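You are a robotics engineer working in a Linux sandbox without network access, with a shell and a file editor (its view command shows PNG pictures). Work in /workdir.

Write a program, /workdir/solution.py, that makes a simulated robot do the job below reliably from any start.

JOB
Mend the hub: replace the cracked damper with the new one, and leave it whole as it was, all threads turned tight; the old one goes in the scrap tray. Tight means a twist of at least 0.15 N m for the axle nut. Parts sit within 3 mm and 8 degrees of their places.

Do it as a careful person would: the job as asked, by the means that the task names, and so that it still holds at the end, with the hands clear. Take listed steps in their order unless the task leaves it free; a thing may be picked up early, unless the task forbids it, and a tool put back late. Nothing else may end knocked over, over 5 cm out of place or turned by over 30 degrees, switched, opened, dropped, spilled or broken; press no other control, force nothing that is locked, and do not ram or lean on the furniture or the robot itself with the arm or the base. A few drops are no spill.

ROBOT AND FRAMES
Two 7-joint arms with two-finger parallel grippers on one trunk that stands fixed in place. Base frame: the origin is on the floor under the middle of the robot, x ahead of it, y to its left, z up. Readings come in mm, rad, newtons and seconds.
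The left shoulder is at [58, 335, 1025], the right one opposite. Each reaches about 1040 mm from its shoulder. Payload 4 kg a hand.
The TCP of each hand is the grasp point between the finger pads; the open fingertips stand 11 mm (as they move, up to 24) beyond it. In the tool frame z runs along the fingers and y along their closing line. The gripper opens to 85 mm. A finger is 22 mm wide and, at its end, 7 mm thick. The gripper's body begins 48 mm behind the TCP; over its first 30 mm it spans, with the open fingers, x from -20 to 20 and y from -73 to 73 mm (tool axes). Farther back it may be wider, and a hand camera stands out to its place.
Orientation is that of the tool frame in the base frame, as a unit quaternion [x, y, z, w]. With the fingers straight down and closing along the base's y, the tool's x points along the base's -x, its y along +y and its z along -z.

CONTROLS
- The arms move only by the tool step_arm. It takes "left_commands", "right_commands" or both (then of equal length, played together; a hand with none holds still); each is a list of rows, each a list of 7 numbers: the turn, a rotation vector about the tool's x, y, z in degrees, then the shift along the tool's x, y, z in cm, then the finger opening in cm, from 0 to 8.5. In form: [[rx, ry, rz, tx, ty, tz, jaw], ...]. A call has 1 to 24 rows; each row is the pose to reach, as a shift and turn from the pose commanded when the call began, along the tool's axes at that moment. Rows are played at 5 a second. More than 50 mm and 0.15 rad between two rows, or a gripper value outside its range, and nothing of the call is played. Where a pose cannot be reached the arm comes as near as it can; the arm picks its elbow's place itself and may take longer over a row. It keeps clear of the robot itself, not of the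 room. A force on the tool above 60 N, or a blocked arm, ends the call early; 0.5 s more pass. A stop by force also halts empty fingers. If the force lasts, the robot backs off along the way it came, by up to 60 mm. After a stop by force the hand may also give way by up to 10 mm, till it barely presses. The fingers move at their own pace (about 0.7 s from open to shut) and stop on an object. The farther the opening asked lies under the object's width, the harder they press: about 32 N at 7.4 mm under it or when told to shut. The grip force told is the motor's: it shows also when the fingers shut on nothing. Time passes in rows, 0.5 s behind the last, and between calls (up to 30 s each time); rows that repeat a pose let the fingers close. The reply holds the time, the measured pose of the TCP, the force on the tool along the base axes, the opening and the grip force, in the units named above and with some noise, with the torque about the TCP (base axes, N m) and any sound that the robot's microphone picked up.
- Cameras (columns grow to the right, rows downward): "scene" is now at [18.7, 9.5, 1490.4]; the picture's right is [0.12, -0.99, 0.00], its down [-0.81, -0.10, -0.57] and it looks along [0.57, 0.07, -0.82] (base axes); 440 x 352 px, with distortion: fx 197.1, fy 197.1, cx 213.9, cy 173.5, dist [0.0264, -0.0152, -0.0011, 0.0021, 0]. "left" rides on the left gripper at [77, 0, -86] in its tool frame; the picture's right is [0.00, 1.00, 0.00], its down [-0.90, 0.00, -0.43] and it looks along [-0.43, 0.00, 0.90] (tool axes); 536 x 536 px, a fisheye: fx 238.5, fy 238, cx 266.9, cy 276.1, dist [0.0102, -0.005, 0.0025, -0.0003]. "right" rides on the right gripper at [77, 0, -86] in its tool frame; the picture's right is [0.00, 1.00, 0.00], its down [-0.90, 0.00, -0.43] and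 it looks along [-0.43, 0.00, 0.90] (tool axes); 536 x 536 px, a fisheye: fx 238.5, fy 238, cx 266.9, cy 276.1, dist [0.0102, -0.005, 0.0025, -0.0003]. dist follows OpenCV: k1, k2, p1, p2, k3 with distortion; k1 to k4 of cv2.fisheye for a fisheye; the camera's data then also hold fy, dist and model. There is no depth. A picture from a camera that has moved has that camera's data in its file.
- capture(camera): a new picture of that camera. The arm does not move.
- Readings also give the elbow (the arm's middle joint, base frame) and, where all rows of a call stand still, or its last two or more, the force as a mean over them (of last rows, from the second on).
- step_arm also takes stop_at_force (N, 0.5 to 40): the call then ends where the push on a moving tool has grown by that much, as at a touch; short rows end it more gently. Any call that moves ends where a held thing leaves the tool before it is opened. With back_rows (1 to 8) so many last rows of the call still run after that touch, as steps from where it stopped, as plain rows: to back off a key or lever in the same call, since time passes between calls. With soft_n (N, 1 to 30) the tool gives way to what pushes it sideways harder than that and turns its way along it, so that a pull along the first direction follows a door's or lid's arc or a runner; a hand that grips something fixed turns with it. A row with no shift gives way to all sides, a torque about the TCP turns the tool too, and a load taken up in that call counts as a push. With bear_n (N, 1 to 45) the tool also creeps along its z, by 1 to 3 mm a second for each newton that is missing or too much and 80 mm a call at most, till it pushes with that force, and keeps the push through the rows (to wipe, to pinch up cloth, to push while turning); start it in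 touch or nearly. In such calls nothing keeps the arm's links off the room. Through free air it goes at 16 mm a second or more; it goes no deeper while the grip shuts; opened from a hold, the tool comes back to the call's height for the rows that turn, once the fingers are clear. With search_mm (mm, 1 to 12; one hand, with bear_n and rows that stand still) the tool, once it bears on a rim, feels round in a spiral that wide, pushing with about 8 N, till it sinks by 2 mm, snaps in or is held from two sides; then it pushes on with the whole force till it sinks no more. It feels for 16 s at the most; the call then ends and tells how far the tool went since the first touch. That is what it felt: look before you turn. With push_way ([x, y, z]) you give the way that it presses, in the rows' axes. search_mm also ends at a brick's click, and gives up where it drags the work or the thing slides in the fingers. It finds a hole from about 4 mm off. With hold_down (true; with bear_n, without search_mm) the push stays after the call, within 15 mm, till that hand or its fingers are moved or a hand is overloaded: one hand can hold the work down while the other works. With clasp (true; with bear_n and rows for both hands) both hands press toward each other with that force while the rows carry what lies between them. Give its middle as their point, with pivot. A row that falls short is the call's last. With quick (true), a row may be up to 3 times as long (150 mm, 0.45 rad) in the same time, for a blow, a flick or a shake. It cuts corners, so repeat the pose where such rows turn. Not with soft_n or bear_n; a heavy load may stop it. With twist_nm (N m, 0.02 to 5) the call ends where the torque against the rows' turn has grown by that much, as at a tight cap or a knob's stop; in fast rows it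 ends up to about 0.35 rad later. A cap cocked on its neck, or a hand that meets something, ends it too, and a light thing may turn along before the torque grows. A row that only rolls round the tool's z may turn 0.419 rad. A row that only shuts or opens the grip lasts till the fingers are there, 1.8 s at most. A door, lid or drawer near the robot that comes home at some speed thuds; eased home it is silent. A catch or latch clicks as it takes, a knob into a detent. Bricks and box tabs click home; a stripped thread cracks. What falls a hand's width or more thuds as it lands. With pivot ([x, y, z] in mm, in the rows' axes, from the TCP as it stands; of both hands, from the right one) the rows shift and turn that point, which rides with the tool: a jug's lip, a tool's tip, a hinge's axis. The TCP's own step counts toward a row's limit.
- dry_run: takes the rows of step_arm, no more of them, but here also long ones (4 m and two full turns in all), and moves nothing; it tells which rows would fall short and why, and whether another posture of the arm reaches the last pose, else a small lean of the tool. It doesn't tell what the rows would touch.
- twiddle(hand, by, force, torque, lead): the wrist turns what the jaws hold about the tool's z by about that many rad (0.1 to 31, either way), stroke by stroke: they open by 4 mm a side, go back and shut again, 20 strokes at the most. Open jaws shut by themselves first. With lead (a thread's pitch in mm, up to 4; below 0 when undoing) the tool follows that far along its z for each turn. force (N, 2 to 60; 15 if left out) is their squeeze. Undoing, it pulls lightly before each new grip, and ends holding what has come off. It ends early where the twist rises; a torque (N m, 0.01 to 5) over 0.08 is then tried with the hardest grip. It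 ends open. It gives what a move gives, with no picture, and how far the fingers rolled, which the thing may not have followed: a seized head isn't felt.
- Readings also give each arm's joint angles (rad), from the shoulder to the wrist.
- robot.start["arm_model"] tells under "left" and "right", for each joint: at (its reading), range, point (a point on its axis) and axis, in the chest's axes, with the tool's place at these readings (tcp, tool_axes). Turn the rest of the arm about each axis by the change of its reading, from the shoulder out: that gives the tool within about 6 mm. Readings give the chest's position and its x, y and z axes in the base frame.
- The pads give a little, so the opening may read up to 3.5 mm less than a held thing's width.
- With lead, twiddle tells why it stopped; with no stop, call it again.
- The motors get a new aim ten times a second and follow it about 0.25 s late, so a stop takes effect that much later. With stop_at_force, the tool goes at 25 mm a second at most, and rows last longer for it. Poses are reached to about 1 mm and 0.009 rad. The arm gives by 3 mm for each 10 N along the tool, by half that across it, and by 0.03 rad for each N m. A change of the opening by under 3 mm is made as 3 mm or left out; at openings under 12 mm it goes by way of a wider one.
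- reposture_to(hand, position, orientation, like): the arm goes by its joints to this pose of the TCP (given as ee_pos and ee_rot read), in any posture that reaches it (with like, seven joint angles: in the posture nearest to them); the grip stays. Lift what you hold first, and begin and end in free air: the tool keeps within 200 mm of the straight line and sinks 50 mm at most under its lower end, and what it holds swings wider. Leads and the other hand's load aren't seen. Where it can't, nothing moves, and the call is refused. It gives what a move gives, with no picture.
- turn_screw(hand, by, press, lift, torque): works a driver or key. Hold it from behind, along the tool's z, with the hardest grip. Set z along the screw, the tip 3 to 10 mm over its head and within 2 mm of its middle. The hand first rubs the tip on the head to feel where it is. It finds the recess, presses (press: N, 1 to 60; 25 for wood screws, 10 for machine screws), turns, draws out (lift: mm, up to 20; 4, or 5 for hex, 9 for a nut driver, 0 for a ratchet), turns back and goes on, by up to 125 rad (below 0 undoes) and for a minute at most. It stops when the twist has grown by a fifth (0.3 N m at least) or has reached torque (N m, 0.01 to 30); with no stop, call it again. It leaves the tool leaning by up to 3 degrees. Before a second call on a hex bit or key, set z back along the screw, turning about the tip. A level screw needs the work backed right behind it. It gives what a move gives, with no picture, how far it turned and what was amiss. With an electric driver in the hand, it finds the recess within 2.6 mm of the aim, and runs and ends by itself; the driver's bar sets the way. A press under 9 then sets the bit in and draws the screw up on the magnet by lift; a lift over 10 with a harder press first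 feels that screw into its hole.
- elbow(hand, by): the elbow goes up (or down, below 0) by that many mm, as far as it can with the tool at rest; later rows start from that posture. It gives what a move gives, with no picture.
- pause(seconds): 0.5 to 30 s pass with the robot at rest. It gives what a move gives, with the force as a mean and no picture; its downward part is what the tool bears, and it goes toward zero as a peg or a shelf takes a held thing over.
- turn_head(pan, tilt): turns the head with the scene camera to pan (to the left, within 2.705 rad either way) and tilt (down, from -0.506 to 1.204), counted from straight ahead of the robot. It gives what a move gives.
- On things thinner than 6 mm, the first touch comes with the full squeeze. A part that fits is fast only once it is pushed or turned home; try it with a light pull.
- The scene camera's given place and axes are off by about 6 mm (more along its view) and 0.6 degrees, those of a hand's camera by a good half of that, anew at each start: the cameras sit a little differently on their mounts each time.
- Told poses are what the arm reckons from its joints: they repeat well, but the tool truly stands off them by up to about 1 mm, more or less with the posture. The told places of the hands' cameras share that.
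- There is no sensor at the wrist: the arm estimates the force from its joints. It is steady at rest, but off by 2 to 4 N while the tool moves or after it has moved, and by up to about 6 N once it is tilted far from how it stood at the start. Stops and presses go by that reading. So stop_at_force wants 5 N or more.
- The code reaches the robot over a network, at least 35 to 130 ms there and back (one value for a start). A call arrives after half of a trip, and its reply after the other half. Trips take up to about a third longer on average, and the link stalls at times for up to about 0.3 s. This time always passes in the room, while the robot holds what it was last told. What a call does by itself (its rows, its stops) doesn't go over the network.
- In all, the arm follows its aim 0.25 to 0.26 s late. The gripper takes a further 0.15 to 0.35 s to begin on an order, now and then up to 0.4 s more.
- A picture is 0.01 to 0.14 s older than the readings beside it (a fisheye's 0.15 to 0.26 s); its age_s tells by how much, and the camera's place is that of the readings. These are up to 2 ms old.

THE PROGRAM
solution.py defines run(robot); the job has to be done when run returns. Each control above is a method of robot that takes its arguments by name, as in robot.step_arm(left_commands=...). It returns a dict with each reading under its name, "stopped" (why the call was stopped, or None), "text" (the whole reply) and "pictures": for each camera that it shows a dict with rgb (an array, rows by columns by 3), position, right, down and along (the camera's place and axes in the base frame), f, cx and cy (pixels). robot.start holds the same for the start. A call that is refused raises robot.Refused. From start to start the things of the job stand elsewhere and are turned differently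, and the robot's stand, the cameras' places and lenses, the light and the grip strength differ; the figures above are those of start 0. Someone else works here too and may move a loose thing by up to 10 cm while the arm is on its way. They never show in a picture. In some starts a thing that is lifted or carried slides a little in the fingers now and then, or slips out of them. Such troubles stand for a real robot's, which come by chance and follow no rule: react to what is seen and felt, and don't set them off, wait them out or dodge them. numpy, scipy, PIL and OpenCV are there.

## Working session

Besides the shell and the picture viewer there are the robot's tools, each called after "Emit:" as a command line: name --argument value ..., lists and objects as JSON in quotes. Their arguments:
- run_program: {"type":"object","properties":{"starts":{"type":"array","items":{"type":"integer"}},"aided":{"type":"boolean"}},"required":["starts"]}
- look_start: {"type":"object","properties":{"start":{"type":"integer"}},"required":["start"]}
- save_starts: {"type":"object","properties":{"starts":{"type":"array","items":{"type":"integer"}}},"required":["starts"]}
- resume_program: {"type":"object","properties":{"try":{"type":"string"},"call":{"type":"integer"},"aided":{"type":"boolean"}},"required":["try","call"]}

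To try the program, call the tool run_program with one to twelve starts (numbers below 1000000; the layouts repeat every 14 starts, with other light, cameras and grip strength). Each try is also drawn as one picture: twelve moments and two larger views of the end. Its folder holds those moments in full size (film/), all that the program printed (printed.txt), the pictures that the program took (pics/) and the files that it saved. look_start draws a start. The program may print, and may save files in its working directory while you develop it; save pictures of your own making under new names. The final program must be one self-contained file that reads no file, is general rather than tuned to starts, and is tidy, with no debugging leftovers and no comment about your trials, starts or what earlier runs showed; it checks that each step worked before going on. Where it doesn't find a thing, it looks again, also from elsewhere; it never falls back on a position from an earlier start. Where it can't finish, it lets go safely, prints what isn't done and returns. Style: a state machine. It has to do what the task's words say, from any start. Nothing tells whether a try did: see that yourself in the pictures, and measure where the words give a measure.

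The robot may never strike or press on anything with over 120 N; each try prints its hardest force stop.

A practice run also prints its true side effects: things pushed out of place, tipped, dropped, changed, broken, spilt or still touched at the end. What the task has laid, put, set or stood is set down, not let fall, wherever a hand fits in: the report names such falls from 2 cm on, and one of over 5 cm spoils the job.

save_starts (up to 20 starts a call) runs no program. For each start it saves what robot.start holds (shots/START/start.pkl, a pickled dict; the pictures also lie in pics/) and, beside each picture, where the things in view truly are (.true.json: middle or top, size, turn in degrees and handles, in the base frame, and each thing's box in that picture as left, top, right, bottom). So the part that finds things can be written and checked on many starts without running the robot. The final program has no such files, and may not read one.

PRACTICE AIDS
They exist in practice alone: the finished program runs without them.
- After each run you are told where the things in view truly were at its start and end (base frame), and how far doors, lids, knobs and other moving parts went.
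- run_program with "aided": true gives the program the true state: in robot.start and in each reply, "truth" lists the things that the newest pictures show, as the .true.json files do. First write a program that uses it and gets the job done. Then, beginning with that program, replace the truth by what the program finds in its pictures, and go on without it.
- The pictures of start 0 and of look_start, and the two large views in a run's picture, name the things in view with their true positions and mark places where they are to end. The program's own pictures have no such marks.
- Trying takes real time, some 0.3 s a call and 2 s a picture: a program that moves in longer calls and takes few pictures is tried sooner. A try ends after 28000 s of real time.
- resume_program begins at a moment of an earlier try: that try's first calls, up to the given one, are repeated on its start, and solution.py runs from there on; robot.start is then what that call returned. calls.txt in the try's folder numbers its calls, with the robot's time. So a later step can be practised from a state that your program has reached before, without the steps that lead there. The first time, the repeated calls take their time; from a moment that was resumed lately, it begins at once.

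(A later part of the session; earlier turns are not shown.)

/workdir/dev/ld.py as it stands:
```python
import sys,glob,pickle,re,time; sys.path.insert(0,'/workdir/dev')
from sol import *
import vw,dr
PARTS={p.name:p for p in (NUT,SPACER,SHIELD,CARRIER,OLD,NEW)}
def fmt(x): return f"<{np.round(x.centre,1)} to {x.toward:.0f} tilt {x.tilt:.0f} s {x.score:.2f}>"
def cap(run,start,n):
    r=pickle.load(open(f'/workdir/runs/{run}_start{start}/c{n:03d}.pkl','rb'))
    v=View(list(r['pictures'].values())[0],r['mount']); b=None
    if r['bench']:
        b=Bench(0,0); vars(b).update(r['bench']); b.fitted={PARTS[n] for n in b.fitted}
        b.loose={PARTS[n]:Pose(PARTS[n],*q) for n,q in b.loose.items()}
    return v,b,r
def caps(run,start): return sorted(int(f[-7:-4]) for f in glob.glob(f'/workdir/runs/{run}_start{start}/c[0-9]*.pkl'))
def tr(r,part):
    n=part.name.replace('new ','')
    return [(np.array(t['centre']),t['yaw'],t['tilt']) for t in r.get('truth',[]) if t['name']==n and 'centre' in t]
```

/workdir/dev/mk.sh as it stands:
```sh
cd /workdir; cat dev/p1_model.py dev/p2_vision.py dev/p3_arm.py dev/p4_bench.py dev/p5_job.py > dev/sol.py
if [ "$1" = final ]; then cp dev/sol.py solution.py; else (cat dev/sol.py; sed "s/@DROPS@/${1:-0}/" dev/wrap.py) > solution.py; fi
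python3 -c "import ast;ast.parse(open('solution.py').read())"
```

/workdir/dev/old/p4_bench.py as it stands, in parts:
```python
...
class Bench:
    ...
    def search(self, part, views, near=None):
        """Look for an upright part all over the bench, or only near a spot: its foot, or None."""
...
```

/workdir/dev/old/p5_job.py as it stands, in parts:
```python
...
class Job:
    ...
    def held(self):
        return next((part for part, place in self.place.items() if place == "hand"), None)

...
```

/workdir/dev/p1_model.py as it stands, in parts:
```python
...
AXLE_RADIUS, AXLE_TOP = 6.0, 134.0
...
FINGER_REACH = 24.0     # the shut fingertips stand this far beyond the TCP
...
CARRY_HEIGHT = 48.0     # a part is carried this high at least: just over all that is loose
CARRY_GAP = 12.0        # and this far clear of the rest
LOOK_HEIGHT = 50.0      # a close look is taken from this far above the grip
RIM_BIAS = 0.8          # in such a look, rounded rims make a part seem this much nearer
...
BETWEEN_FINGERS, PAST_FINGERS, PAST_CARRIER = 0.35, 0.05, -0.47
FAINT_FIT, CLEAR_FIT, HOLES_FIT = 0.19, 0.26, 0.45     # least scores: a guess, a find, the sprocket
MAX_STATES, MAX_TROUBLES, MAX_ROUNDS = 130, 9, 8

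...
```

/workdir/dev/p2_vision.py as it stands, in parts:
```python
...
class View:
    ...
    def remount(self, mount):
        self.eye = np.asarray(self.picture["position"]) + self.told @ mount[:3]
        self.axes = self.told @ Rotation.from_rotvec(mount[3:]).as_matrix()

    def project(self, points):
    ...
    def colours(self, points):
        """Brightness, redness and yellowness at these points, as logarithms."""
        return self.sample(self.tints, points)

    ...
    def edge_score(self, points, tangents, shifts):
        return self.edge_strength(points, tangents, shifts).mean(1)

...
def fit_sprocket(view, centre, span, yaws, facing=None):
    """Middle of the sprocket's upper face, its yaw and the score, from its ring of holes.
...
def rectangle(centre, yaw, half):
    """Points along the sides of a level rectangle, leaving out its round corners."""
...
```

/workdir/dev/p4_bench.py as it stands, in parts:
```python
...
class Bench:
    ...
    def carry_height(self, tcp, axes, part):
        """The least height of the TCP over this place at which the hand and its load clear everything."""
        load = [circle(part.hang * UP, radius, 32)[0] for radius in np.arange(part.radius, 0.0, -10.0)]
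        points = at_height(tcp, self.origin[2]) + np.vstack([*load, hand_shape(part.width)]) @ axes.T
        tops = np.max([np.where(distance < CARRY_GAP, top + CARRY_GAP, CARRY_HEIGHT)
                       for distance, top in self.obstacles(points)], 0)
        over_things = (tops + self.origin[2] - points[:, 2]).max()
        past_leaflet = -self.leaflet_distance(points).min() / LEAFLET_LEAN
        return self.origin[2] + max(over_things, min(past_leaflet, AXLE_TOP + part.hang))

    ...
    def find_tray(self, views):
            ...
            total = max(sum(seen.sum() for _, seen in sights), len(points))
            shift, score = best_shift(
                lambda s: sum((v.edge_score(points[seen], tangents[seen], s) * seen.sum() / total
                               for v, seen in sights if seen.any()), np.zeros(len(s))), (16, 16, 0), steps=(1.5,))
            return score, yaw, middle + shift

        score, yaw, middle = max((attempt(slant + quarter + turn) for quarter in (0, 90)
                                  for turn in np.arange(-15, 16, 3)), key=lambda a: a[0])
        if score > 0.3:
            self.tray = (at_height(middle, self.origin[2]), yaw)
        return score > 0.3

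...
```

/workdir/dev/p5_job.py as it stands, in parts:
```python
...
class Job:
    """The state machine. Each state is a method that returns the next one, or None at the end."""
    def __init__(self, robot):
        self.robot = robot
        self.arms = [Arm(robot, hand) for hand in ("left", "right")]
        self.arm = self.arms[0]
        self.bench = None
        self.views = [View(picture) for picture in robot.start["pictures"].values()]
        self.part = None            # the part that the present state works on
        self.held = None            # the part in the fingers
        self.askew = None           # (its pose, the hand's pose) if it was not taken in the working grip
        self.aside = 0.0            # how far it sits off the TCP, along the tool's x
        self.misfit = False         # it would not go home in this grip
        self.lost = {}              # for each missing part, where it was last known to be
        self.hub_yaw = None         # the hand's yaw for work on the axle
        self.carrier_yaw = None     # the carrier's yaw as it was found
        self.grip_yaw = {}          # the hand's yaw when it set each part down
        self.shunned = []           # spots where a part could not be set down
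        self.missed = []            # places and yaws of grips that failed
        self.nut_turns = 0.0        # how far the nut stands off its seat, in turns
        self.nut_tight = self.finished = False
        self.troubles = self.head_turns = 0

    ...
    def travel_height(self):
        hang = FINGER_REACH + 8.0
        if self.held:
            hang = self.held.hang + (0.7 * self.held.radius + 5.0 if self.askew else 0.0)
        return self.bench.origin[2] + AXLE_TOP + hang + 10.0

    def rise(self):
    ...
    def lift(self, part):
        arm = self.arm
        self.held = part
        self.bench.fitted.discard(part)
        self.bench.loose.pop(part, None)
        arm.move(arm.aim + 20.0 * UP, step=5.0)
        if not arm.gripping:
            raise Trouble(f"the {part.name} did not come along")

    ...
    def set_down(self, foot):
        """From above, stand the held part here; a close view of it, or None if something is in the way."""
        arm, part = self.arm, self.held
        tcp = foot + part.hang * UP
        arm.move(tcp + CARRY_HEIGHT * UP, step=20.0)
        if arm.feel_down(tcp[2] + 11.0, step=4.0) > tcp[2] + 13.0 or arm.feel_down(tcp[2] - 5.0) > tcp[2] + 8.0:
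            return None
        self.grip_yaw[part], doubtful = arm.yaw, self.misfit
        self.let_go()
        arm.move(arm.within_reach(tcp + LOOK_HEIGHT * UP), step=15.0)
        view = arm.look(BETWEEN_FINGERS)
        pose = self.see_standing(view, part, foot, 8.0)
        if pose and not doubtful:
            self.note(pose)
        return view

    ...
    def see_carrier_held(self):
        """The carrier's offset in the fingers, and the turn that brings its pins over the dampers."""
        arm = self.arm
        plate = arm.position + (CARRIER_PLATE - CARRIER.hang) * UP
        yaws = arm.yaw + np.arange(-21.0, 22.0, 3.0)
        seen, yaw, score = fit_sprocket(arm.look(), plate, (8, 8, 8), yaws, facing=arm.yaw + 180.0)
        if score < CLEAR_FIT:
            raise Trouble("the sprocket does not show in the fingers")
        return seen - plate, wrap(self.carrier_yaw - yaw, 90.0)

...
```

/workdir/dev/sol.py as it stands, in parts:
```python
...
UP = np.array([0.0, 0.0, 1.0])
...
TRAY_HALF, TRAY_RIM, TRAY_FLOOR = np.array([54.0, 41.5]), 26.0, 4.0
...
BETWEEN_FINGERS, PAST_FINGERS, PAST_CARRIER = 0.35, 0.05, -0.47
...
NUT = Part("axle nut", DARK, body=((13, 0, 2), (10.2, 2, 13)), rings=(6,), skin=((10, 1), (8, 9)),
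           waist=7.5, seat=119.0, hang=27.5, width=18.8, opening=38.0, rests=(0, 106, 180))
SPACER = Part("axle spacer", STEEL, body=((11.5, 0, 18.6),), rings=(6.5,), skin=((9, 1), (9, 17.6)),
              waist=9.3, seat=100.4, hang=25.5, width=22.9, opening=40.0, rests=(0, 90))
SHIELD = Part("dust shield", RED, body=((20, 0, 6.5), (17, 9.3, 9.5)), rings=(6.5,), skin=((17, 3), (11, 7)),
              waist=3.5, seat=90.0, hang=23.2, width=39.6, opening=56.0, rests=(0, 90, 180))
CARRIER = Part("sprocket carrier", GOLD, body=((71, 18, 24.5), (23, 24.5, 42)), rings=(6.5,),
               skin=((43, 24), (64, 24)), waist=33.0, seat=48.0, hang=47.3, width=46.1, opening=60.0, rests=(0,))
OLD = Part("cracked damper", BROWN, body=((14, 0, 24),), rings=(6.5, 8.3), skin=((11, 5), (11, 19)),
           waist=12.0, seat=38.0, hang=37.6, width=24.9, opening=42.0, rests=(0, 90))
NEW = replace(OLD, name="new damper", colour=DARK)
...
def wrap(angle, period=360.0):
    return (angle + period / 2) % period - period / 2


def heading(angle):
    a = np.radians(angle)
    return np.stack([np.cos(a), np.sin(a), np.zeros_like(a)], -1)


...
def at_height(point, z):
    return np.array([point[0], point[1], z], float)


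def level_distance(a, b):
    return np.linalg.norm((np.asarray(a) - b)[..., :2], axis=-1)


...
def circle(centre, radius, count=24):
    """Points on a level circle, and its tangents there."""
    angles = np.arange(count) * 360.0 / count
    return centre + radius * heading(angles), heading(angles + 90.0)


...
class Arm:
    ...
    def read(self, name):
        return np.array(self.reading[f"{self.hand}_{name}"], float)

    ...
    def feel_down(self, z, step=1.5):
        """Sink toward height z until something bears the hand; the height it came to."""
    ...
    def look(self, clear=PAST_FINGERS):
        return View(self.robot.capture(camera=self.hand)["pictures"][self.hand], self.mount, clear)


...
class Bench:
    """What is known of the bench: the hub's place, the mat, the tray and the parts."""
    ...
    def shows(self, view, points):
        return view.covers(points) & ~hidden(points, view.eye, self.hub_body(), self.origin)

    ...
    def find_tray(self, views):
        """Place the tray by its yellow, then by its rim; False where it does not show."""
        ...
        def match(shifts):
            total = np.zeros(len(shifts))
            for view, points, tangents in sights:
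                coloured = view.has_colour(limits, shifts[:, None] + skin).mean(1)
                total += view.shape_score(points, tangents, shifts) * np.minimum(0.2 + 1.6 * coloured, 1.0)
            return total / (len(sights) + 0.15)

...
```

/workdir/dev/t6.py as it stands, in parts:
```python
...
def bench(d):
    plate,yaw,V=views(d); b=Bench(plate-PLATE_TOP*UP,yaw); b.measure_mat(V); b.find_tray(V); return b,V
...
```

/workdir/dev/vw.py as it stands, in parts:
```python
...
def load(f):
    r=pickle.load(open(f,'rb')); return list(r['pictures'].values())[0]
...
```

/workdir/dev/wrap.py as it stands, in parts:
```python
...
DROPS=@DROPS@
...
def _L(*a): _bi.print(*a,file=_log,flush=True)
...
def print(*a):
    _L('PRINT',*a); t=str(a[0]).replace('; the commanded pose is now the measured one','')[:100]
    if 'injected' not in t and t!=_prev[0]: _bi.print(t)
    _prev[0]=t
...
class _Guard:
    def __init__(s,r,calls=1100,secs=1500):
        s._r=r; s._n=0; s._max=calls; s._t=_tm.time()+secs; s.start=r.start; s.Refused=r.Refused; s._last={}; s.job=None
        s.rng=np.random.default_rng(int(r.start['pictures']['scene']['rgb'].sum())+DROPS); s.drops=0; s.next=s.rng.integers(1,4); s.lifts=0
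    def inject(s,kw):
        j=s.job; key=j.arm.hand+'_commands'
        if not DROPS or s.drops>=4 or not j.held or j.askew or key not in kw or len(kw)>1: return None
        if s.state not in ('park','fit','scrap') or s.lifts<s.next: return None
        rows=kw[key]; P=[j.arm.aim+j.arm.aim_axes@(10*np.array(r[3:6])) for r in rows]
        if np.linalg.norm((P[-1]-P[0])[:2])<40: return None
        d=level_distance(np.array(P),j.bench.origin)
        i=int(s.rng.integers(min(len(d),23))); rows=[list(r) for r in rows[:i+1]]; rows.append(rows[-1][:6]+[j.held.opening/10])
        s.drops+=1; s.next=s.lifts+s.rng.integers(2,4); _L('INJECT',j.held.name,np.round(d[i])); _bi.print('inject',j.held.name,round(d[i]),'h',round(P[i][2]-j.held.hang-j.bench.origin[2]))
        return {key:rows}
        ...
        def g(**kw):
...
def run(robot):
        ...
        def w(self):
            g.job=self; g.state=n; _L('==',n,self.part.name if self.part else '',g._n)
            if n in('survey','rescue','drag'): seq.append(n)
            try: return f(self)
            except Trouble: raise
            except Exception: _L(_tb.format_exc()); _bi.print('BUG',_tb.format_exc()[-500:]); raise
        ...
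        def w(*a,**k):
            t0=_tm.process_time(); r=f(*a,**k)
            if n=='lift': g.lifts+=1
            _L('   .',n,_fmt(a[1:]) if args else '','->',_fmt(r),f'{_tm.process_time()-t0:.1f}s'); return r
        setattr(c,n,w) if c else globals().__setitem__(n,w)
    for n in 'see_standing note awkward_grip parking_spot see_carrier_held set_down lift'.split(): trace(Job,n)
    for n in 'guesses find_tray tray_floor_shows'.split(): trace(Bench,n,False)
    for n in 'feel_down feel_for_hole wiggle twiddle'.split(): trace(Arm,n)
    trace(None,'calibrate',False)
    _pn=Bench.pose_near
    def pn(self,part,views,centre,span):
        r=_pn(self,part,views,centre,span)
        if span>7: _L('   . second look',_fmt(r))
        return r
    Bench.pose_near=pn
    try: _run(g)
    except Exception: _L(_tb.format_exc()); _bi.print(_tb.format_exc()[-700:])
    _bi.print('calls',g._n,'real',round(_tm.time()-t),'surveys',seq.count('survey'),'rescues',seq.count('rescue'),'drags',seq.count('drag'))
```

```bash
cd /workdir; python3 - <<'E'
def sub(p,old,new):
    s=open(p).read(); assert s.count(old)==1,(p,old); open(p,'w').write(s.replace(old,new))
sub('dev/p1_model.py',"CARRY_GAP = 12.0        # and this far clear of the rest\n",
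"CARRY_GAP = 12.0        # and this far clear of the rest, sideways\nMOST_SLIDE = 17.0       # it can slide down this far in the fingers and still be held\n")
sub('dev/p4_bench.py',"np.where(distance < CARRY_GAP, top + CARRY_GAP, CARRY_HEIGHT)","np.where(distance < CARRY_GAP, top + MOST_SLIDE, CARRY_HEIGHT)")
sub('dev/p5_job.py',"""        hang = FINGER_REACH + 8.0
        if self.held:
            hang = self.held.hang + (0.7 * self.held.radius + 5.0 if self.askew else 0.0)
        return self.bench.origin[2] + AXLE_TOP + hang + 10.0
""","""        hang = self.held.hang if self.held else FINGER_REACH + 1.0
        if self.askew and self.held:
            hang += 0.7 * self.held.radius
        return self.bench.origin[2] + AXLE_TOP + hang + MOST_SLIDE
""")
sub('dev/p5_job.py',"""        if arm.feel_down(tcp[2] + 11.0, step=4.0) > tcp[2] + 13.0 or arm.feel_down(tcp[2] - 5.0) > tcp[2] + 8.0:
            return None
""","""        arm.feel_down(tcp[2] + MOST_SLIDE, step=4.0)
        early = arm.feel_down(tcp[2] - 5.0) - tcp[2]
        # An early touch means a thing in the way; if it comes alike at the next try, the part has slid.
        if early > max(8.0, self.slide + 2.5):
            self.slide = min(early, MOST_SLIDE)
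            return None
""")
sub('dev/p5_job.py',"""        self.misfit = False         # it would not go home in this grip
""","""        self.slide = 0.0            # how far it may have slid down
        self.misfit = False         # it would not go home in this grip
""")
sub('dev/p5_job.py',"""        self.held = part
        self.bench.fitted.discard(part)
""","""        self.held, self.slide = part, 0.0
        self.bench.fitted.discard(part)
""")
E
sed -n '/== fit axle spacer/,/== fetch/p' runs/033_start321/log.txt | cut -c1-170
```

```text
== fit axle spacer 178
179 step_arm right 542.2 [472.8, -107.5, 813.5] F [-0.4, -1.0, -1.5] Tz -0.13 w 22.6 30.3 j [-0.02, 1.75, 0.02, 0.73, -0.24] el 1357.1 []
180 step_arm right 544.6 [557.5, -12.2, 911.1] F [0.5, -2.1, -1.3] Tz 0.02 w 22.6 31.0 j [-0.15, 1.13, 0.11, 1.24, 0.15] el 1323.0 []
181 step_arm right 545.6 [557.4, -12.3, 911.2] F [0.5, -2.0, -1.1] Tz 0.02 w 22.6 31.0 j [-0.15, 1.13, 0.11, 1.24, 0.15] el 1323.0 []
182 step_arm right 548.8 [557.0, -11.8, 893.0] F [0.5, -1.6, -0.5] Tz 0.11 w 22.6 31.5 j [-0.15, 1.16, 0.12, 1.19, 0.15] el 1317.8 []
   . feel_down (893.60) -> 893.00 0.0s
183 step_arm right 550.0 [557.1, -11.9, 885.7] F [0.0, -1.7, -1.8] Tz 0.02 w 22.6 30.8 j [-0.15, 1.17, 0.12, 1.18, 0.14] el 1316.1 []
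   . feel_down (886.00) -> 885.70 0.0s
184 step_arm right 553.9 [556.9, -12.0, 866.4] F [-0.2, -1.5, 0.4] Tz 0.11 w 22.6 30.9 j [-0.15, 1.19, 0.12, 1.13, 0.14] el 1310.0 ['stopped in row 16 (right hand): the f
185 step_arm right 555.2 [556.9, -12.0, 866.4] F [-0.2, -1.0, 0.7] Tz 0.12 w 22.6 30.4 j [-0.15, 1.19, 0.12, 1.13, 0.14] el 1310.0 ['stopped in row 4 (right hand): the fo
   . feel_down (862.00) -> 866.40 0.0s
186 step_arm right 556.4 [556.9, -12.0, 866.4] F [0.0, -0.8, 0.3] Tz 0.12 w 40.6 0.1 j [-0.15, 1.19, 0.12, 1.13, 0.14] el 1310.0 []
== feel_seat axle spacer 186
187 step_arm right 557.8 [557.5, -12.3, 894.1] F [1.0, -0.4, -1.0] Tz -0.09 w 40.6 0.0 j [-0.15, 1.16, 0.12, 1.2, 0.15] el 1319.0 []
188 step_arm right 559.2 [557.5, -12.3, 894.0] F [1.0, -0.3, -0.8] Tz -0.09 w 16.4 0.0 j [-0.15, 1.16, 0.12, 1.2, 0.15] el 1319.0 []
189 step_arm right 562.0 [556.8, -12.0, 883.9] F [-0.1, -1.9, 0.1] Tz -0.04 w 16.4 0.0 j [-0.15, 1.17, 0.12, 1.17, 0.14] el 1316.1 ['stopped in row 11 (right hand): the f
190 step_arm right 563.5 [556.8, -11.9, 884.0] F [-0.9, -2.1, -0.1] Tz -0.04 w 16.4 0.0 j [-0.15, 1.17, 0.12, 1.17, 0.14] el 1316.1 ['stopped in row 4 (right hand): the f
   . feel_down (878.10) -> 884.00 0.0s
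191 step_arm right 564.5 [557.7, -12.4, 893.8] F [0.2, -1.8, -1.1] Tz 0.01 w 16.4 0.1 j [-0.15, 1.16, 0.12, 1.19, 0.15] el 1318.9 []
== fetch axle nut 191
```

```bash
cd /workdir; python3 - <<'E'
def sub(p,old,new):
    s=open(p).read(); assert s.count(old)==1,(p,old); open(p,'w').write(s.replace(old,new))
sub('dev/wrap.py',"if not DROPS or s.drops>=4","if DROPS<=0 or s.drops>=4")
sub('dev/wrap.py',"sum())+DROPS)","sum())+abs(DROPS))")
sub('dev/wrap.py',"    _pn=Bench.pose_near\n","""    _gr=Job.grasp; cnt=[0]
    def gr(self,part,tcp,top,slack=2.5):
        if DROPS<0 and not self.askew and cnt[0]<3 and g.rng.random()<(0.5 if part in (SPACER,CARRIER) else 0.2):
            hi={NUT:6.5,SPACER:13,SHIELD:3.5,CARRIER:12,OLD:7,NEW:7}[part]; s=g.rng.uniform(0.65*hi,hi); tcp=tcp+s*UP; cnt[0]+=1
            _L('SLIDE',part.name,s); _bi.print('slide',g.state,part.name,round(s,1))
        return _gr(self,part,tcp,top,slack)
    Job.grasp=gr
    _pn=Bench.pose_near
""")
E
sh dev/mk.sh -1
```

```text
(no output)
```

Emit:
run_program --starts '[275,1,3,7,8,11]' --aided true

```text
start 275: the program ran to its end; ended at 997 s after 325 calls; force stops 0; side effects: none; picture: runs/034_start275/film.png
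truly, at the start (base frame, mm): damper middle [571.0, -177.0, 752.0], turned -154.0 degrees; sprocket carrier middle [627.0, -12.0, 809.0], turned -45.0 degrees; dust shield middle [627.0, -12.0, 835.0], turned -45.0 degrees; scrap tray top [486.0, -82.0, 744.0], turned -9.0 degrees; scrap tray middle [486.0, -82.0, 753.0], turned -9.0 degrees; leaflet middle [784.0, 122.0, 873.0], turned -45.0 degrees
truly, at the end (base frame, mm): damper middle [594.0, -12.0, 790.0], turned 176.0 degrees; damper middle [627.0, -45.0, 790.0], turned -45.0 degrees; sprocket carrier middle [627.0, -12.0, 809.0], turned -45.0 degrees; dust shield middle [627.0, -12.0, 835.0], turned -48.0 degrees; axle spacer middle [627.0, -12.0, 850.0], turned -5.0 degrees; axle nut middle [627.0, -12.0, 866.0], turned -73.0 degrees; cracked damper middle [488.0, -80.0, 756.0], turned 34.0 degrees; scrap tray top [486.0, -81.0, 744.0], turned -9.0 degrees
slide take_off axle spacer 11.2
slide fetch sprocket carrier 10.6
slide fetch axle spacer 11.9
fit: the axle spacer stopped 12 mm short of its seat
fetch: stopped in row 5 (right hand): the held thing left the tool
The hub is mended.
calls 325 real 502 surveys 5 rescues 0 drags 0

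start 1: the program ran to its end; ended at 581 s after 186 calls; force stops 0; side effects: rh carrier on the floor; rh carrier is still touched; picture: runs/034_start1/film.png
truly, at the start (base frame, mm): damper middle [558.0, 145.0, 752.0], turned -80.0 degrees; sprocket carrier middle [663.0, 23.0, 809.0], turned -45.0 degrees; dust shield middle [663.0, 23.0, 835.0], turned -45.0 degrees; axle nut middle [663.0, 23.0, 866.0], turned -45.0 degrees; scrap tray top [513.0, -18.0, 744.0], turned 65.0 degrees; scrap tray middle [513.0, -18.0, 753.0], turned 65.0 degrees
truly, at the end (base frame, mm): damper middle [696.0, 23.0, 790.0], turned -45.0 degrees; damper middle [663.0, 56.0, 790.0], turned -45.0 degrees; damper middle [558.0, 145.0, 752.0], turned -80.0 degrees; damper middle [663.0, -10.0, 790.0], turned -45.0 degrees; sprocket carrier middle [142.0, -163.0, 72.0], turned 93.0 degrees; dust shield middle [626.0, 135.0, 745.0], turned -105.0 degrees; axle spacer middle [493.0, 105.0, 749.0], turned -23.0 degrees; axle nut middle [553.0, 79.0, 747.0], turned -75.0 degrees; cracked damper middle [630.0, 23.0, 790.0], turned -45.0 degrees; scrap tray top [314.0, 167.0, 4.0], turned -54.0 degrees
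slide take_off axle spacer 10.3
slide take_off sprocket carrier 11.4
survey: stopped in row 16 (left hand): the held thing left the tool
survey: not found: sprocket carrier
Not done: the new damper is not fitted; the sprocket carrier is not fitted; the dust shield is not f
calls 186 real 305 surveys 4 rescues 0 drags 0

start 3: the program ran to its end; ended at 1066 s after 341 calls; force stops 0; side effects: none; picture: runs/034_start3/film.png
truly, at the start (base frame, mm): damper middle [689.0, 7.0, 752.0], turned -107.0 degrees; sprocket carrier middle [663.0, 165.0, 809.0], turned -45.0 degrees; dust shield middle [663.0, 165.0, 835.0], turned -45.0 degrees; axle spacer middle [663.0, 165.0, 850.0], turned -45.0 degrees; axle nut middle [663.0, 165.0, 866.0], turned -45.0 degrees; scrap tray top [533.0, 93.0, 744.0], turned -5.0 degrees; scrap tray middle [533.0, 93.0, 753.0], turned -5.0 degrees
truly, at the end (base frame, mm): sprocket carrier middle [663.0, 165.0, 809.0], turned -46.0 degrees; dust shield middle [663.0, 164.0, 835.0], turned -46.0 degrees; axle spacer middle [663.0, 165.0, 850.0], turned -30.0 degrees; axle nut middle [663.0, 165.0, 866.0], turned 119.0 degrees; cracked damper middle [534.0, 95.0, 756.0], turned -140.0 degrees; scrap tray top [534.0, 93.0, 744.0], turned -5.0 degrees
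slide take_off axle spacer 9.5
slide take_off sprocket carrier 10.4
survey: stopped in row 9 (left hand): the held thing left the tool
slide fetch sprocket carrier 11.3
park: there is no room for the sprocket carrier
survey: stopped in row 9 (left hand): the held thing left the tool
stand_up: there is no room to stand the sprocket carrier up
The hub is mended.
calls 341 real 509 surveys 8 rescues 1 drags 0

start 7: the program ran to its end; ended at 850 s after 246 calls; force stops 0; side effects: none; picture: runs/034_start7/film.png
truly, at the start (base frame, mm): damper middle [576.0, -25.0, 752.0], turned -105.0 degrees; sprocket carrier middle [698.0, -83.0, 809.0], turned -45.0 degrees; dust shield middle [698.0, -83.0, 835.0], turned -45.0 degrees; axle spacer middle [698.0, -83.0, 850.0], turned -45.0 degrees; axle nut middle [698.0, -83.0, 866.0], turned -45.0 degrees; scrap tray top [615.0, -217.0, 744.0], turned -4.0 degrees; scrap tray middle [615.0, -217.0, 753.0], turned -4.0 degrees
truly, at the end (base frame, mm): damper middle [665.0, -83.0, 790.0], turned -149.0 degrees; sprocket carrier middle [697.0, -83.0, 809.0], turned -45.0 degrees; dust shield middle [698.0, -82.0, 835.0], turned 14.0 degrees; axle spacer middle [698.0, -83.0, 850.0], turned -37.0 degrees; axle nut middle [698.0, -83.0, 866.0], turned -74.0 degrees; cracked damper middle [616.0, -212.0, 756.0], turned 41.0 degrees; scrap tray top [616.0, -216.0, 744.0], turned -4.0 degrees
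slide take_off axle spacer 9.8
slide take_off sprocket carrier 9.3
park: there is no room for the sprocket carrier
slide fetch new damper 5.3
The hub is mended.
calls 246 real 407 surveys 2 rescues 0 drags 0

start 8: the program ran to its end; ended at 843 s after 246 calls; force stops 0; side effects: none; picture: runs/034_start8/film.png
truly, at the start (base frame, mm): damper middle [680.0, -176.0, 752.0], turned 65.0 degrees; sprocket carrier middle [592.0, -48.0, 809.0], turned -45.0 degrees; dust shield middle [592.0, -48.0, 835.0], turned -45.0 degrees; axle spacer middle [592.0, -48.0, 850.0], turned -45.0 degrees; axle nut middle [592.0, -48.0, 866.0], turned -45.0 degrees; scrap tray top [463.0, -108.0, 744.0], turned 166.0 degrees; scrap tray middle [463.0, -108.0, 753.0], turned 166.0 degrees
truly, at the end (base frame, mm): sprocket carrier middle [591.0, -48.0, 809.0], turned -45.0 degrees; dust shield middle [592.0, -47.0, 835.0], turned -45.0 degrees; axle spacer middle [592.0, -47.0, 850.0], turned -31.0 degrees; axle nut middle [592.0, -48.0, 866.0], turned -73.0 degrees; cracked damper middle [465.0, -108.0, 756.0], turned 31.0 degrees; scrap tray top [463.0, -108.0, 744.0], turned 166.0 degrees
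slide take_off axle spacer 11.0
slide take_off sprocket carrier 9.5
park: there is no room for the sprocket carrier
slide fetch dust shield 3.4
The hub is mended.
calls 246 real 412 surveys 2 rescues 0 drags 0

start 11: the program ran to its end; ended at 924 s after 288 calls; force stops 0; side effects: none; picture: runs/034_start11/film.png
truly, at the start (base frame, mm): damper middle [468.0, 411.0, 752.0], turned 50.0 degrees; sprocket carrier middle [452.0, 585.0, 809.0], turned 0.0 degrees; dust shield middle [452.0, 585.0, 835.0], turned 0.0 degrees; axle spacer middle [452.0, 585.0, 850.0], turned 0.0 degrees; axle nut middle [452.0, 585.0, 866.0], turned 0.0 degrees; scrap tray top [326.0, 495.0, 744.0], turned 15.0 degrees; scrap tray middle [326.0, 495.0, 753.0], turned 15.0 degrees; leaflet middle [473.0, 794.0, 873.0], turned 0.0 degrees
truly, at the end (base frame, mm): sprocket carrier middle [452.0, 585.0, 809.0], turned 0.0 degrees; dust shield middle [453.0, 585.0, 835.0], turned 0.0 degrees; axle spacer middle [452.0, 585.0, 850.0], turned 0.0 degrees; axle nut middle [452.0, 585.0, 866.0], turned -30.0 degrees; cracked damper middle [295.0, 509.0, 756.0], turned -45.0 degrees; scrap tray top [323.0, 501.0, 744.0], turned 12.0 degrees; scrap tray middle [323.0, 501.0, 753.0], turned 12.0 degrees
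slide take_off dust shield 3.0
slide take_off sprocket carrier 9.0
park: there is no room for the sprocket carrier
slide fetch axle spacer 12.9
fit: the axle spacer stopped 13 mm short of its seat
The hub is mended.
calls 288 real 444 surveys 3 rescues 0 drags 0
```

```bash
cd /workdir; python3 - <<'E'
import re,ast
last={}
for l in open('runs/034_start11/log.txt'):
    m=re.match(r'(\d+) capture (.*)',l)
    if m:
        for n,c,y,t in ast.literal_eval(m[2]):
            if n in('scrap tray','cracked damper') and last.get(n)!=(c,y,t): print('   ',m[1],n,c,y,t); last[n]=(c,y,t)
    elif l.startswith(('==','PRINT','SLIDE')) or 'set_down' in l: print(l.strip()[:120])
E
```

```text
== find_hub  0
    4 scrap tray [326.0, 495.0, 753.0] 15.0 0
== measure_hub  4
== undo_nut axle nut 20
== park axle nut 30
. set_down ([329.6 606.8 739.8]) -> V 0.0s
== take_off axle spacer 39
== park axle spacer 45
. set_down ([574.6 618.  739.8]) -> V 0.0s
== take_off dust shield 54
SLIDE dust shield 2.9878667520627182
== park dust shield 60
    69 cracked damper [429.0, 562.0, 790.0] 0.0 0
. set_down ([390.7 402.1 739.8]) -> V 0.0s
== take_off sprocket carrier 69
SLIDE sprocket carrier 8.97654399542111
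== park sprocket carrier 81
. set_down ([570.4 453.  739.8]) -> None 0.0s
== survey sprocket carrier 87
== park sprocket carrier 94
PRINT park: there is no room for the sprocket carrier
== recover sprocket carrier 94
== park sprocket carrier 94
. set_down ([570.4 453.  739.8]) -> V 0.1s
== find_cracked cracked damper 103
== take_off cracked damper 106
== scrap cracked damper 111
    120 cracked damper [295.0, 509.0, 756.0] -45.0 0
    120 scrap tray [323.0, 501.0, 753.0] 12.0 0
. set_down ([297.  501.3 743.8]) -> V 0.0s
== fetch new damper 120
== fit new damper 128
== feel_seat new damper 135
== fetch sprocket carrier 140
== fit sprocket carrier 149
== feel_seat sprocket carrier 158
== fetch dust shield 163
== fit dust shield 171
== feel_seat dust shield 179
== fetch axle spacer 184
SLIDE axle spacer 12.949916838519163
== fit axle spacer 192
PRINT fit: the axle spacer stopped 13 mm short of its seat
== recover axle spacer 202
== park axle spacer 203
. set_down ([500.3 467.6 739.8]) -> None 0.0s
== survey axle spacer 209
== park axle spacer 216
. set_down ([450.4 457.4 739.8]) -> V 0.0s
== survey axle spacer 225
== fetch axle spacer 238
== fit axle spacer 245
== feel_seat axle spacer 253
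== fetch axle nut 258
== fit axle nut 266
== tighten  272
== check  278
== leave  286
PRINT The hub is mended.
```

```bash
cd /workdir; cat > /tmp/f.py <<'E'
import sys; sys.path.insert(0,'/workdir/dev')
from ld import *
import os
res=[]
for run,starts in (('034',(275,1,3,7,8,11)),('021',range(12)),('020',range(12))):
  for s in starts:
    d=f'/workdir/runs/{run}_start{s}'
    if not os.path.exists(d+'/log.txt'): continue
    L=open(d+'/log.txt').read().split('\n'); recent=[]; k=0
    for l in L:
        m=re.match(r'(\d+) capture',l)
        if m: recent.append(int(m[1]))
        if 'find_tray' in l and len(recent)>4:
            k+=1
            if k>5: break
            cs=[cap(run,s,n) for n in recent[-3:]]; b=cs[-1][1]; r=cs[-1][2]
            vs=[c[0] for c in cs]
            for v in vs: v.clear=PAST_CARRIER if r['held']=='sprocket carrier' else PAST_FINGERS
            t=[x for c in cs for x in c[2].get('truth',[]) if x['name']=='scrap tray' and 'centre' in x]
            if not t: continue
            if not b.find_tray(vs): res.append((run,s,recent[-1],None)); continue
            pts,_=rectangle(b.tray[0]+TRAY_RIM*UP,b.tray[1],TRAY_HALF)
            seen=np.any([b.shows(v,pts) for v in vs],0)
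            ring=circle(b.tray[0]+TRAY_FLOOR*UP,25.)[0]
            res.append((run,s,recent[-1],round(float(level_distance(b.tray[0],np.array(t[-1]['centre']))),1),round(float(seen.mean()),2),r['held']))
print(len(res),'not found',sum(r[3] is None for r in res))
ok=[r for r in res if r[3] is not None]
print('big errors',[r for r in ok if r[3]>5])
print('low cover',sorted([(r[4],r[3]) for r in ok if r[4]<0.9]))
E
timeout 570 python3 /tmp/f.py
```

```text
145 not found 2
big errors [('034', 11, 94, 29.7, 0.9, 'sprocket carrier')]
low cover [(0.58, 2.7), (0.62, 2.7), (0.67, 3.0), (0.69, 2.5), (0.69, 3.1), (0.71, 1.5), (0.79, 1.1), (0.81, 2.7)]
```

```bash
cd /workdir; cat > /tmp/g.py <<'E'
import sys; sys.path.insert(0,'/workdir/dev')
from ld import *
from PIL import Image
ns=[n for n in caps('034',11) if 87<n<=94]; cs=[cap('034',11,n) for n in ns]; b=cs[-1][1]; old=b.tray
vs=[c[0] for c in cs]
for v in vs: v.clear=PAST_CARRIER
b.find_tray(vs); print(old,b.tray)
ims=[]
for v in vs:
    im=v.picture['rgb'].copy()
    for t,col in((old,(0,255,0)),(b.tray,(255,0,255))):
        p,tg=rectangle(t[0]+TRAY_RIM*UP,t[1],TRAY_HALF); seen=b.shows(v,p)
        if seen.any(): print(col,seen.sum(),v.edge_score(p[seen],tg[seen],np.zeros((1,3))))
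        for q in v.project(p[seen]): cv2.circle(im,tuple(int(x) for x in q),1,col,-1)
    ims.append(im[:400,40:500])
Image.fromarray(np.hstack(ims)).save('/tmp/t.png')
E
python3 /tmp/g.py
```

```text
(array([328.3092041 , 495.41775513, 739.80002753]), np.float64(16.229158401489258)) (array([296.95068359, 501.32852173, 739.80002753]), np.float64(92.32008934020996))
(0, 255, 0) 29 [0.49517047]
(255, 0, 255) 43 [0.3333273]
```

View /tmp/t.png

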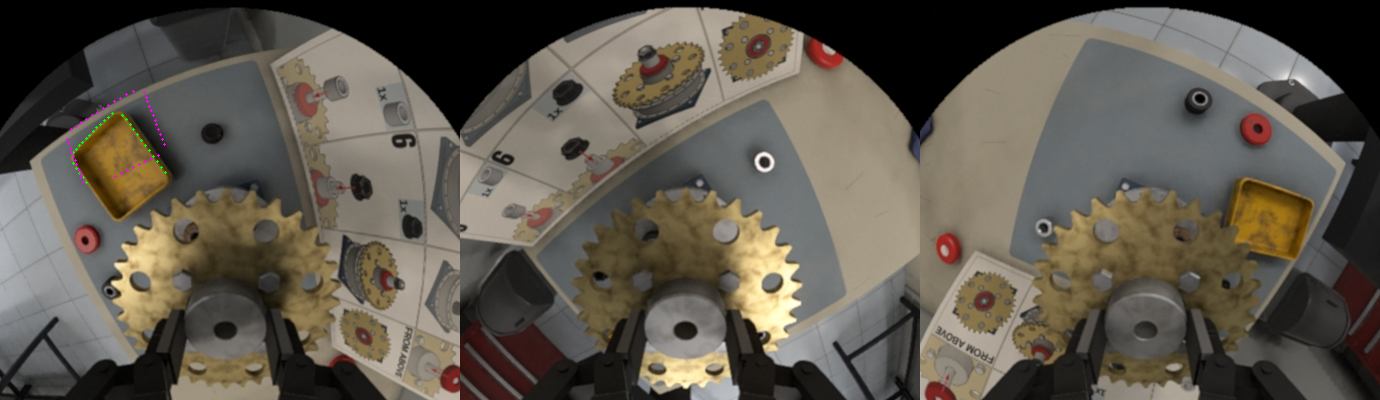

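```bash
cd /workdir; cat > /tmp/h.py <<'E'
import sys; sys.path.insert(0,'/workdir/dev')
from ld import *
import os,sol
S=[]
ob=sol.best_shift
def bs(*a,**k):
    r=ob(*a,**k); S.append(r[1]); return r
sol.best_shift=bs
res=[]
for d in sorted(glob.glob('/workdir/runs/0[23][23]_start*')):
    if not os.path.exists(d+'/log.txt'): continue
    run,s=d.split('/')[-1].split('_start')
    recent=[]; k=0
    for l in open(d+'/log.txt'):
        m=re.match(r'(\d+) capture',l)
        if m: recent.append(int(m[1]))
        if 'find_tray' in l:
            k+=1
            if k>4: break
            cs=[cap(run,s,n) for n in (recent[-3:] if k>1 else recent)]
            if k==1:
                nxt=[n for n in caps(run,s) if n>recent[-1]][0]; _,b,r=cap(run,s,nxt)
                for c in cs: c[0].remount(r['mount'])
            else: b=cs[-1][1]; r=cs[-1][2]
            if r['held']=='sprocket carrier': continue
            S.clear(); ok=b.find_tray([c[0] for c in cs]); res.append((round(max(S,default=0),2),k,s))
res.sort(); print(len(res),res[:12],np.percentile([r[0] for r in res],[10,50,90]))
E
timeout 570 python3 /tmp/h.py
```

```text
121 [(0.46, 3, '122'), (0.48, 1, '122'), (0.49, 2, '122'), (0.49, 2, '323'), (0.51, 3, '323'), (0.51, 4, '130'), (0.52, 2, '118'), (0.52, 2, '130'), (0.52, 2, '335'), (0.52, 3, '132'), (0.53, 1, '321'), (0.53, 1, '323')] [0.53 0.59 0.64]
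```

```bash
cd /workdir; python3 - <<'E'
def sub(p,old,new):
    s=open(p).read(); assert s.count(old)==1,(p,old); open(p,'w').write(s.replace(old,new))
sub('dev/p5_job.py',"""        # An early touch means a thing in the way; if it comes alike at the next try, the part has slid.
        if early > max(8.0, self.slide + 2.5):
            self.slide = min(early, MOST_SLIDE)
            return None
        self.grip_yaw[part], doubtful = arm.yaw, self.misfit
""","""        if early > MOST_SLIDE:
            return None
        # After an early touch it has either slid in the fingers or stands on something.
        self.grip_yaw[part], doubtful = arm.yaw, self.misfit or early > 8.0
""")
sub('dev/p5_job.py',"""        self.slide = 0.0            # how far it may have slid down
""","")
sub('dev/p5_job.py',"self.held, self.slide = part, 0.0","self.held = part")
sub('dev/p5_job.py',"fit_sprocket(arm.look(), plate, (8, 8, 8), yaws, facing=arm.yaw + 180.0)","fit_sprocket(arm.look(), plate - 4.0 * UP, (8, 8, 12), yaws, facing=arm.yaw + 180.0)")
sub('dev/p4_bench.py',"        if score > 0.3:\n            self.tray","        if score > TRAY_FIT:\n            self.tray")
sub('dev/p4_bench.py',"return score > 0.3","return score > TRAY_FIT")
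sub('dev/p1_model.py',"FAINT_FIT, CLEAR_FIT, HOLES_FIT = 0.19, 0.26, 0.45     # least scores: a guess, a find, the sprocket\n",
"# Least scores of an outline in the pictures: for a guess, a find, the tray and the sprocket's holes.\nFAINT_FIT, CLEAR_FIT, TRAY_FIT, HOLES_FIT = 0.19, 0.26, 0.38, 0.45\n")
E
sh dev/mk.sh -1
python3 - <<'E'
import re,glob,numpy as np
# weight of the carrier: Fz in carry moves
W={}
for f in glob.glob('/workdir/runs/0[23][23]_start*/log.txt'):
    L=open(f).read().split('\n'); fz=None; prev=None; st=None
    for i,l in enumerate(L):
        if l.startswith('== park sprocket'):
            seg=[x for x in L[i:i+16] if 'step_arm' in x]
            try:
                F=[float(re.search(r'F \[\S+ \S+ (\S+)\]',x)[1]) for x in seg]; w=[float(re.search(r' w (\S+)',x)[1]) for x in seg]
                W[f]=(F[3],F[-1]) if w[-1]>55 else None
            except Exception: pass
            break
a=np.array([v for v in W.values() if v]); print(len(a),(a[:,0]-a[:,1]).mean(),(a[:,0]-a[:,1]).std())
E
ls runs/033_start335/pics | sed -n '30,60p' | tr '\n' ' '
```

```text
36 -4.497222222222223 1.512445795376025
087_right.png 089_right.json 089_right.png 100_right.json 100_right.png 103_right.json 103_right.png 105_right.json 105_right.png 107_right.json 107_right.png 109_right.json 109_right.png 111_right.json 111_right.png 114_right.json 114_right.png 116_right.json 116_right.png 118_right.json 118_right.png 120_right.json 120_right.png 122_right.json 122_right.png 124_right.json 124_right.png 126_right.json 126_right.png 129_right.json 129_right.png 
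```

```bash
cd /workdir; cat > /tmp/g.py <<'E'
import sys; sys.path.insert(0,'/workdir/dev')
from ld import *
from PIL import Image
ns=[n for n in caps('033',335) if 95<n<=102]; print(ns); cs=[cap('033',335,n) for n in ns]
ims=[]
for v,b,r in cs[:3]:
    c=np.array([705,-238,764.0]); q=v.project(c).astype(int)
    p,y,s=fit_sprocket(v,c,(8,8,4),np.arange(0,45,3.)); print(p,y,s)
    im=v.picture['rgb']; im=cv2.getRectSubPix(im,(200,200),(float(q[0]),float(q[1]))); ims.append(cv2.resize(np.clip(im*1.5,0,255).astype(np.uint8),None,fx=2.2,fy=2.2,interpolation=cv2.INTER_CUBIC))
    for rr,z in((10,764),(20,764),(30,764),(40,764),(45,764),(64,764),(33,782)): print('   ',rr,np.round(np.median(v.colours(circle(at_height(c,z),rr,32)[0]),0)-b.white,2))
Image.fromarray(np.hstack(ims)).save('/tmp/t.png')
E
python3 /tmp/g.py | head -18
```

```text
[97, 99, 101]
[ 706.2 -238.7  760.1] 30.3 0.6447850465774536
    10 [0.14 0.06 0.03]
    20 [0.1  0.06 0.04]
    30 [0.06 0.06 0.04]
    40 [0.08 0.06 0.04]
    45 [0.07 0.08 0.09]
    64 [0.01 0.16 0.38]
    33 [0.08 0.05 0.04]
[ 705.9 -238.3  760.4] 30.3 0.7237707376480103
    10 [0.25 0.05 0.03]
    20 [0.21 0.06 0.03]
    30 [0.18 0.06 0.03]
    40 [0.21 0.06 0.03]
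    45 [0.23 0.07 0.09]
    64 [0.32 0.15 0.35]
    33 [0.19 0.06 0.03]
[ 706.3 -238.7  759.8] 30.3 0.6248630881309509
```

View /tmp/t.png

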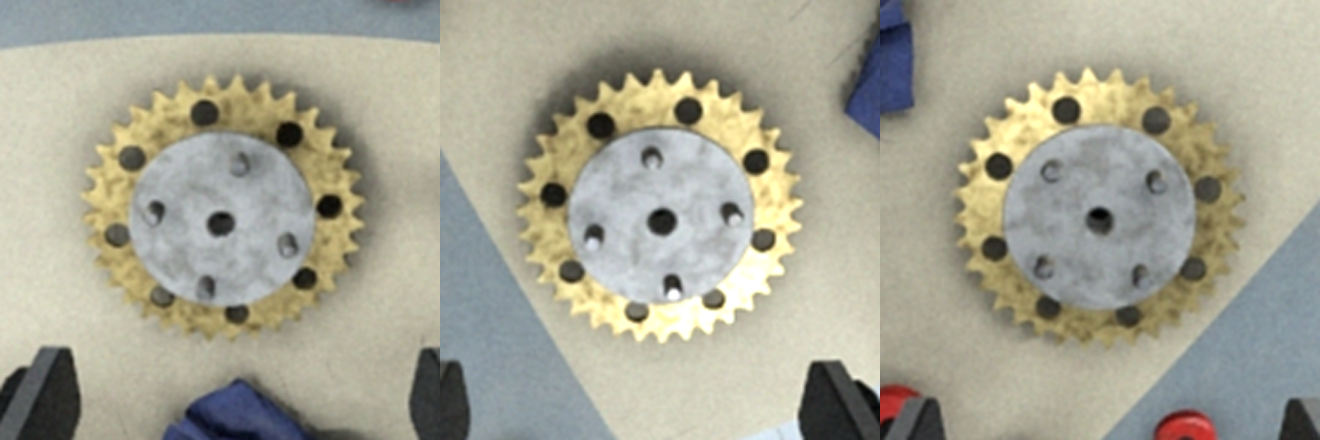

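```bash
cd /workdir; cat > /tmp/k.py <<'E'
import sys,pickle; sys.path.insert(0,'/workdir/dev')
from sol import *
np.set_printoptions(suppress=True,precision=2,linewidth=150)
st=pickle.load(open('/workdir/shots/0/start.pkl','rb'))
print(st['arm_model']['left']['range'])
def fk(m,q):
    P=np.array(m['point'],float); A=np.array(m['axis'],float); t=np.array(m['tcp'],float); R=np.array(m['tool_axes'],float).T
    for i in range(7):
        r=Rotation.from_rotvec(A[i]/np.linalg.norm(A[i])*(q[i]-m['at'][i])).as_matrix()
        P[i+1:]=P[i]+(P[i+1:]-P[i])@r.T; A[i+1:]=A[i+1:]@r.T; t=P[i]+r@(t-P[i]); R=r@R
    return t+st['chest position'],R,P+st['chest position']
for hand,side in(('left',1),('right',-1)):
    m=st['arm_model'][hand]; print(hand,np.array(m['tool_axes']).round(2).tolist(), np.array(m['axis']).round(2)[[0,6]].tolist())
    for My,ang in((180,90),(180,75),(220,70)):
      M=np.array([400,-side*My,1100.]); u=heading(-side*float(ang))
      for up in(1,-1):
        ax=np.column_stack([np.cross(up*UP,u),up*UP,u]); tcp=M-72*u
        best=[]
        for j5 in(-1.5,0,1.5):
          for j6 in (-1.5,1.5):
            q0=np.array([side*0.3,0,0,2.0,j5,j6,0])
            def f(q):
                t,R,_=fk(m,q); return np.r_[(t-tcp)/10,Rotation.from_matrix(R.T@ax).as_rotvec()*30,0.3*q[2]]
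            r=least_squares(f,q0); 
            if r.cost<1e-3: best.append(tuple(np.round(wrap(r.x,2*np.pi),2)))
        print(My,ang,up,[np.array(b) for b in set(best)])
E
python3 /tmp/k.py
```

```text
[[-3.05433, 3.05433], [-2.19911, 2.19911], [-3.05433, 3.05433], [0.03491, 2.53073], [-3.05433, 3.05433], [-2.04204, 2.04204], [-3.05433, 3.05433]]
left [[-1.0, 0.0, -0.0], [0.0, 1.0, 0.0], [0.0, 0.0, -1.0]] [[0.0, 0.0, -1.0], [0.0, 0.0, -1.0]]
180 90 1 [array([ 0.36,  0.56,  0.  ,  2.12, -1.9 ,  1.41,  1.14]), array([-2.78, -2.17,  0.  ,  2.12,  1.93,  1.55, -1.52]), array([ 0.36,  0.56,  0.  ,  2.12,  1.25, -1.41, -2.01]), array([-2.78, -0.56,  0.  , -2.12, -1.9 , -1.41, -2.01]), array([-2.78, -2.17,  0.  ,  2.12, -1.21, -1.55,  1.62])]
180 90 -1 [array([ 0.36,  2.17,  0.  , -2.12,  1.93, -1.55, -1.52]), array([ 0.36,  0.56,  0.  ,  2.12, -1.9 ,  1.41, -2.01]), array([ 0.36,  0.56,  0.  ,  2.12,  1.25, -1.41,  1.13]), array([-2.78, -0.56,  0.  , -2.12,  1.24,  1.41, -2.01])]
180 75 1 [array([-2.61, -2.15,  0.  ,  2.38, -0.79, -1.74,  1.41]), array([ 0.53,  0.47,  0.  ,  2.38, -2.34,  1.36,  1.36]), array([ 0.53,  2.15,  0.  , -2.38,  2.35, -1.73,  1.41]), array([-2.61, -0.47,  0.  , -2.38, -2.34, -1.36, -1.78]), array([ 0.53,  0.47,  0.  ,  2.38,  0.81, -1.36, -1.78])]
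180 75 -1 [array([-2.61, -0.47,  0.  , -2.38,  0.8 ,  1.36, -1.78]), array([ 0.53,  2.15,  0.  , -2.38,  2.35, -1.73, -1.73]), array([ 0.53,  0.47,  0.  ,  2.38, -2.34,  1.36, -1.78]), array([ 0.53,  0.47,  0.  ,  2.38,  0.81, -1.36,  1.36]), array([-2.61, -2.15,  0.  ,  2.38,  2.35,  1.73,  1.41])]
220 70 1 [array([ 0.74,  0.47,  0.  ,  2.37,  0.51, -1.3 , -1.72]), array([-2.4 , -2.16,  0.  ,  2.37, -0.49, -1.76,  1.47]), array([ 0.74,  2.16,  0.  , -2.37,  2.65, -1.76,  1.47]), array([ 0.74,  0.47,  0.  ,  2.37, -2.64,  1.3 ,  1.43]), array([-2.4 , -2.15,  0.  ,  2.37,  2.65,  1.76, -1.67])]
220 70 -1 [array([ 0.74,  0.47,  0.  ,  2.37,  0.51, -1.3 ,  1.43]), array([ 0.74,  0.47,  0.  ,  2.37, -2.64,  1.3 , -1.71]), array([-2.4 , -2.16,  0.  ,  2.37, -0.49, -1.76, -1.67]), array([-2.4 , -2.15,  0.  ,  2.37,  2.65,  1.76,  1.47])]
right [[-1.0, -0.0, -0.0], [-0.0, 1.0, -0.0], [0.0, -0.0, -1.0]] [[0.0, 0.0, 1.0], [-0.0, 0.0, 1.0]]
180 90 1 [array([ 0.36,  0.56,  0.  ,  2.12, -1.89,  1.41, -2.01]), array([ 0.36,  0.56,  0.  ,  2.12,  1.25, -1.41,  1.13])]
180 90 -1 [array([ 0.36,  0.56,  0.  ,  2.12,  1.25, -1.41, -2.01]), array([ 0.36,  0.56,  0.  ,  2.12, -1.89,  1.41,  1.14])]
180 75 1 [array([ 0.53,  0.47,  0.  ,  2.38,  0.81, -1.36,  1.36]), array([ 0.53,  0.47,  0.  ,  2.38, -2.34,  1.36, -1.78]), array([ 0.53,  2.15,  0.  , -2.38,  2.35, -1.73, -1.74])]
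180 75 -1 [array([ 0.53,  0.47,  0.  ,  2.38,  0.81, -1.36, -1.78]), array([ 0.53,  0.47,  0.  ,  2.38, -2.34,  1.36,  1.36])]
220 70 1 [array([ 0.74,  0.47,  0.  ,  2.37,  0.51, -1.3 ,  1.43]), array([ 0.74,  0.47,  0.  ,  2.37, -2.64,  1.3 , -1.71]), array([ 0.74,  2.16,  0.  , -2.37,  2.65, -1.76, -1.67])]
220 70 -1 [array([ 0.74,  0.47,  0.  ,  2.37, -2.64,  1.3 ,  1.43]), array([ 0.74,  2.15,  0.  , -2.37, -0.5 ,  1.76, -1.67]), array([ 0.74,  0.47,  0.  ,  2.37,  0.51, -1.3 , -1.72])]
```

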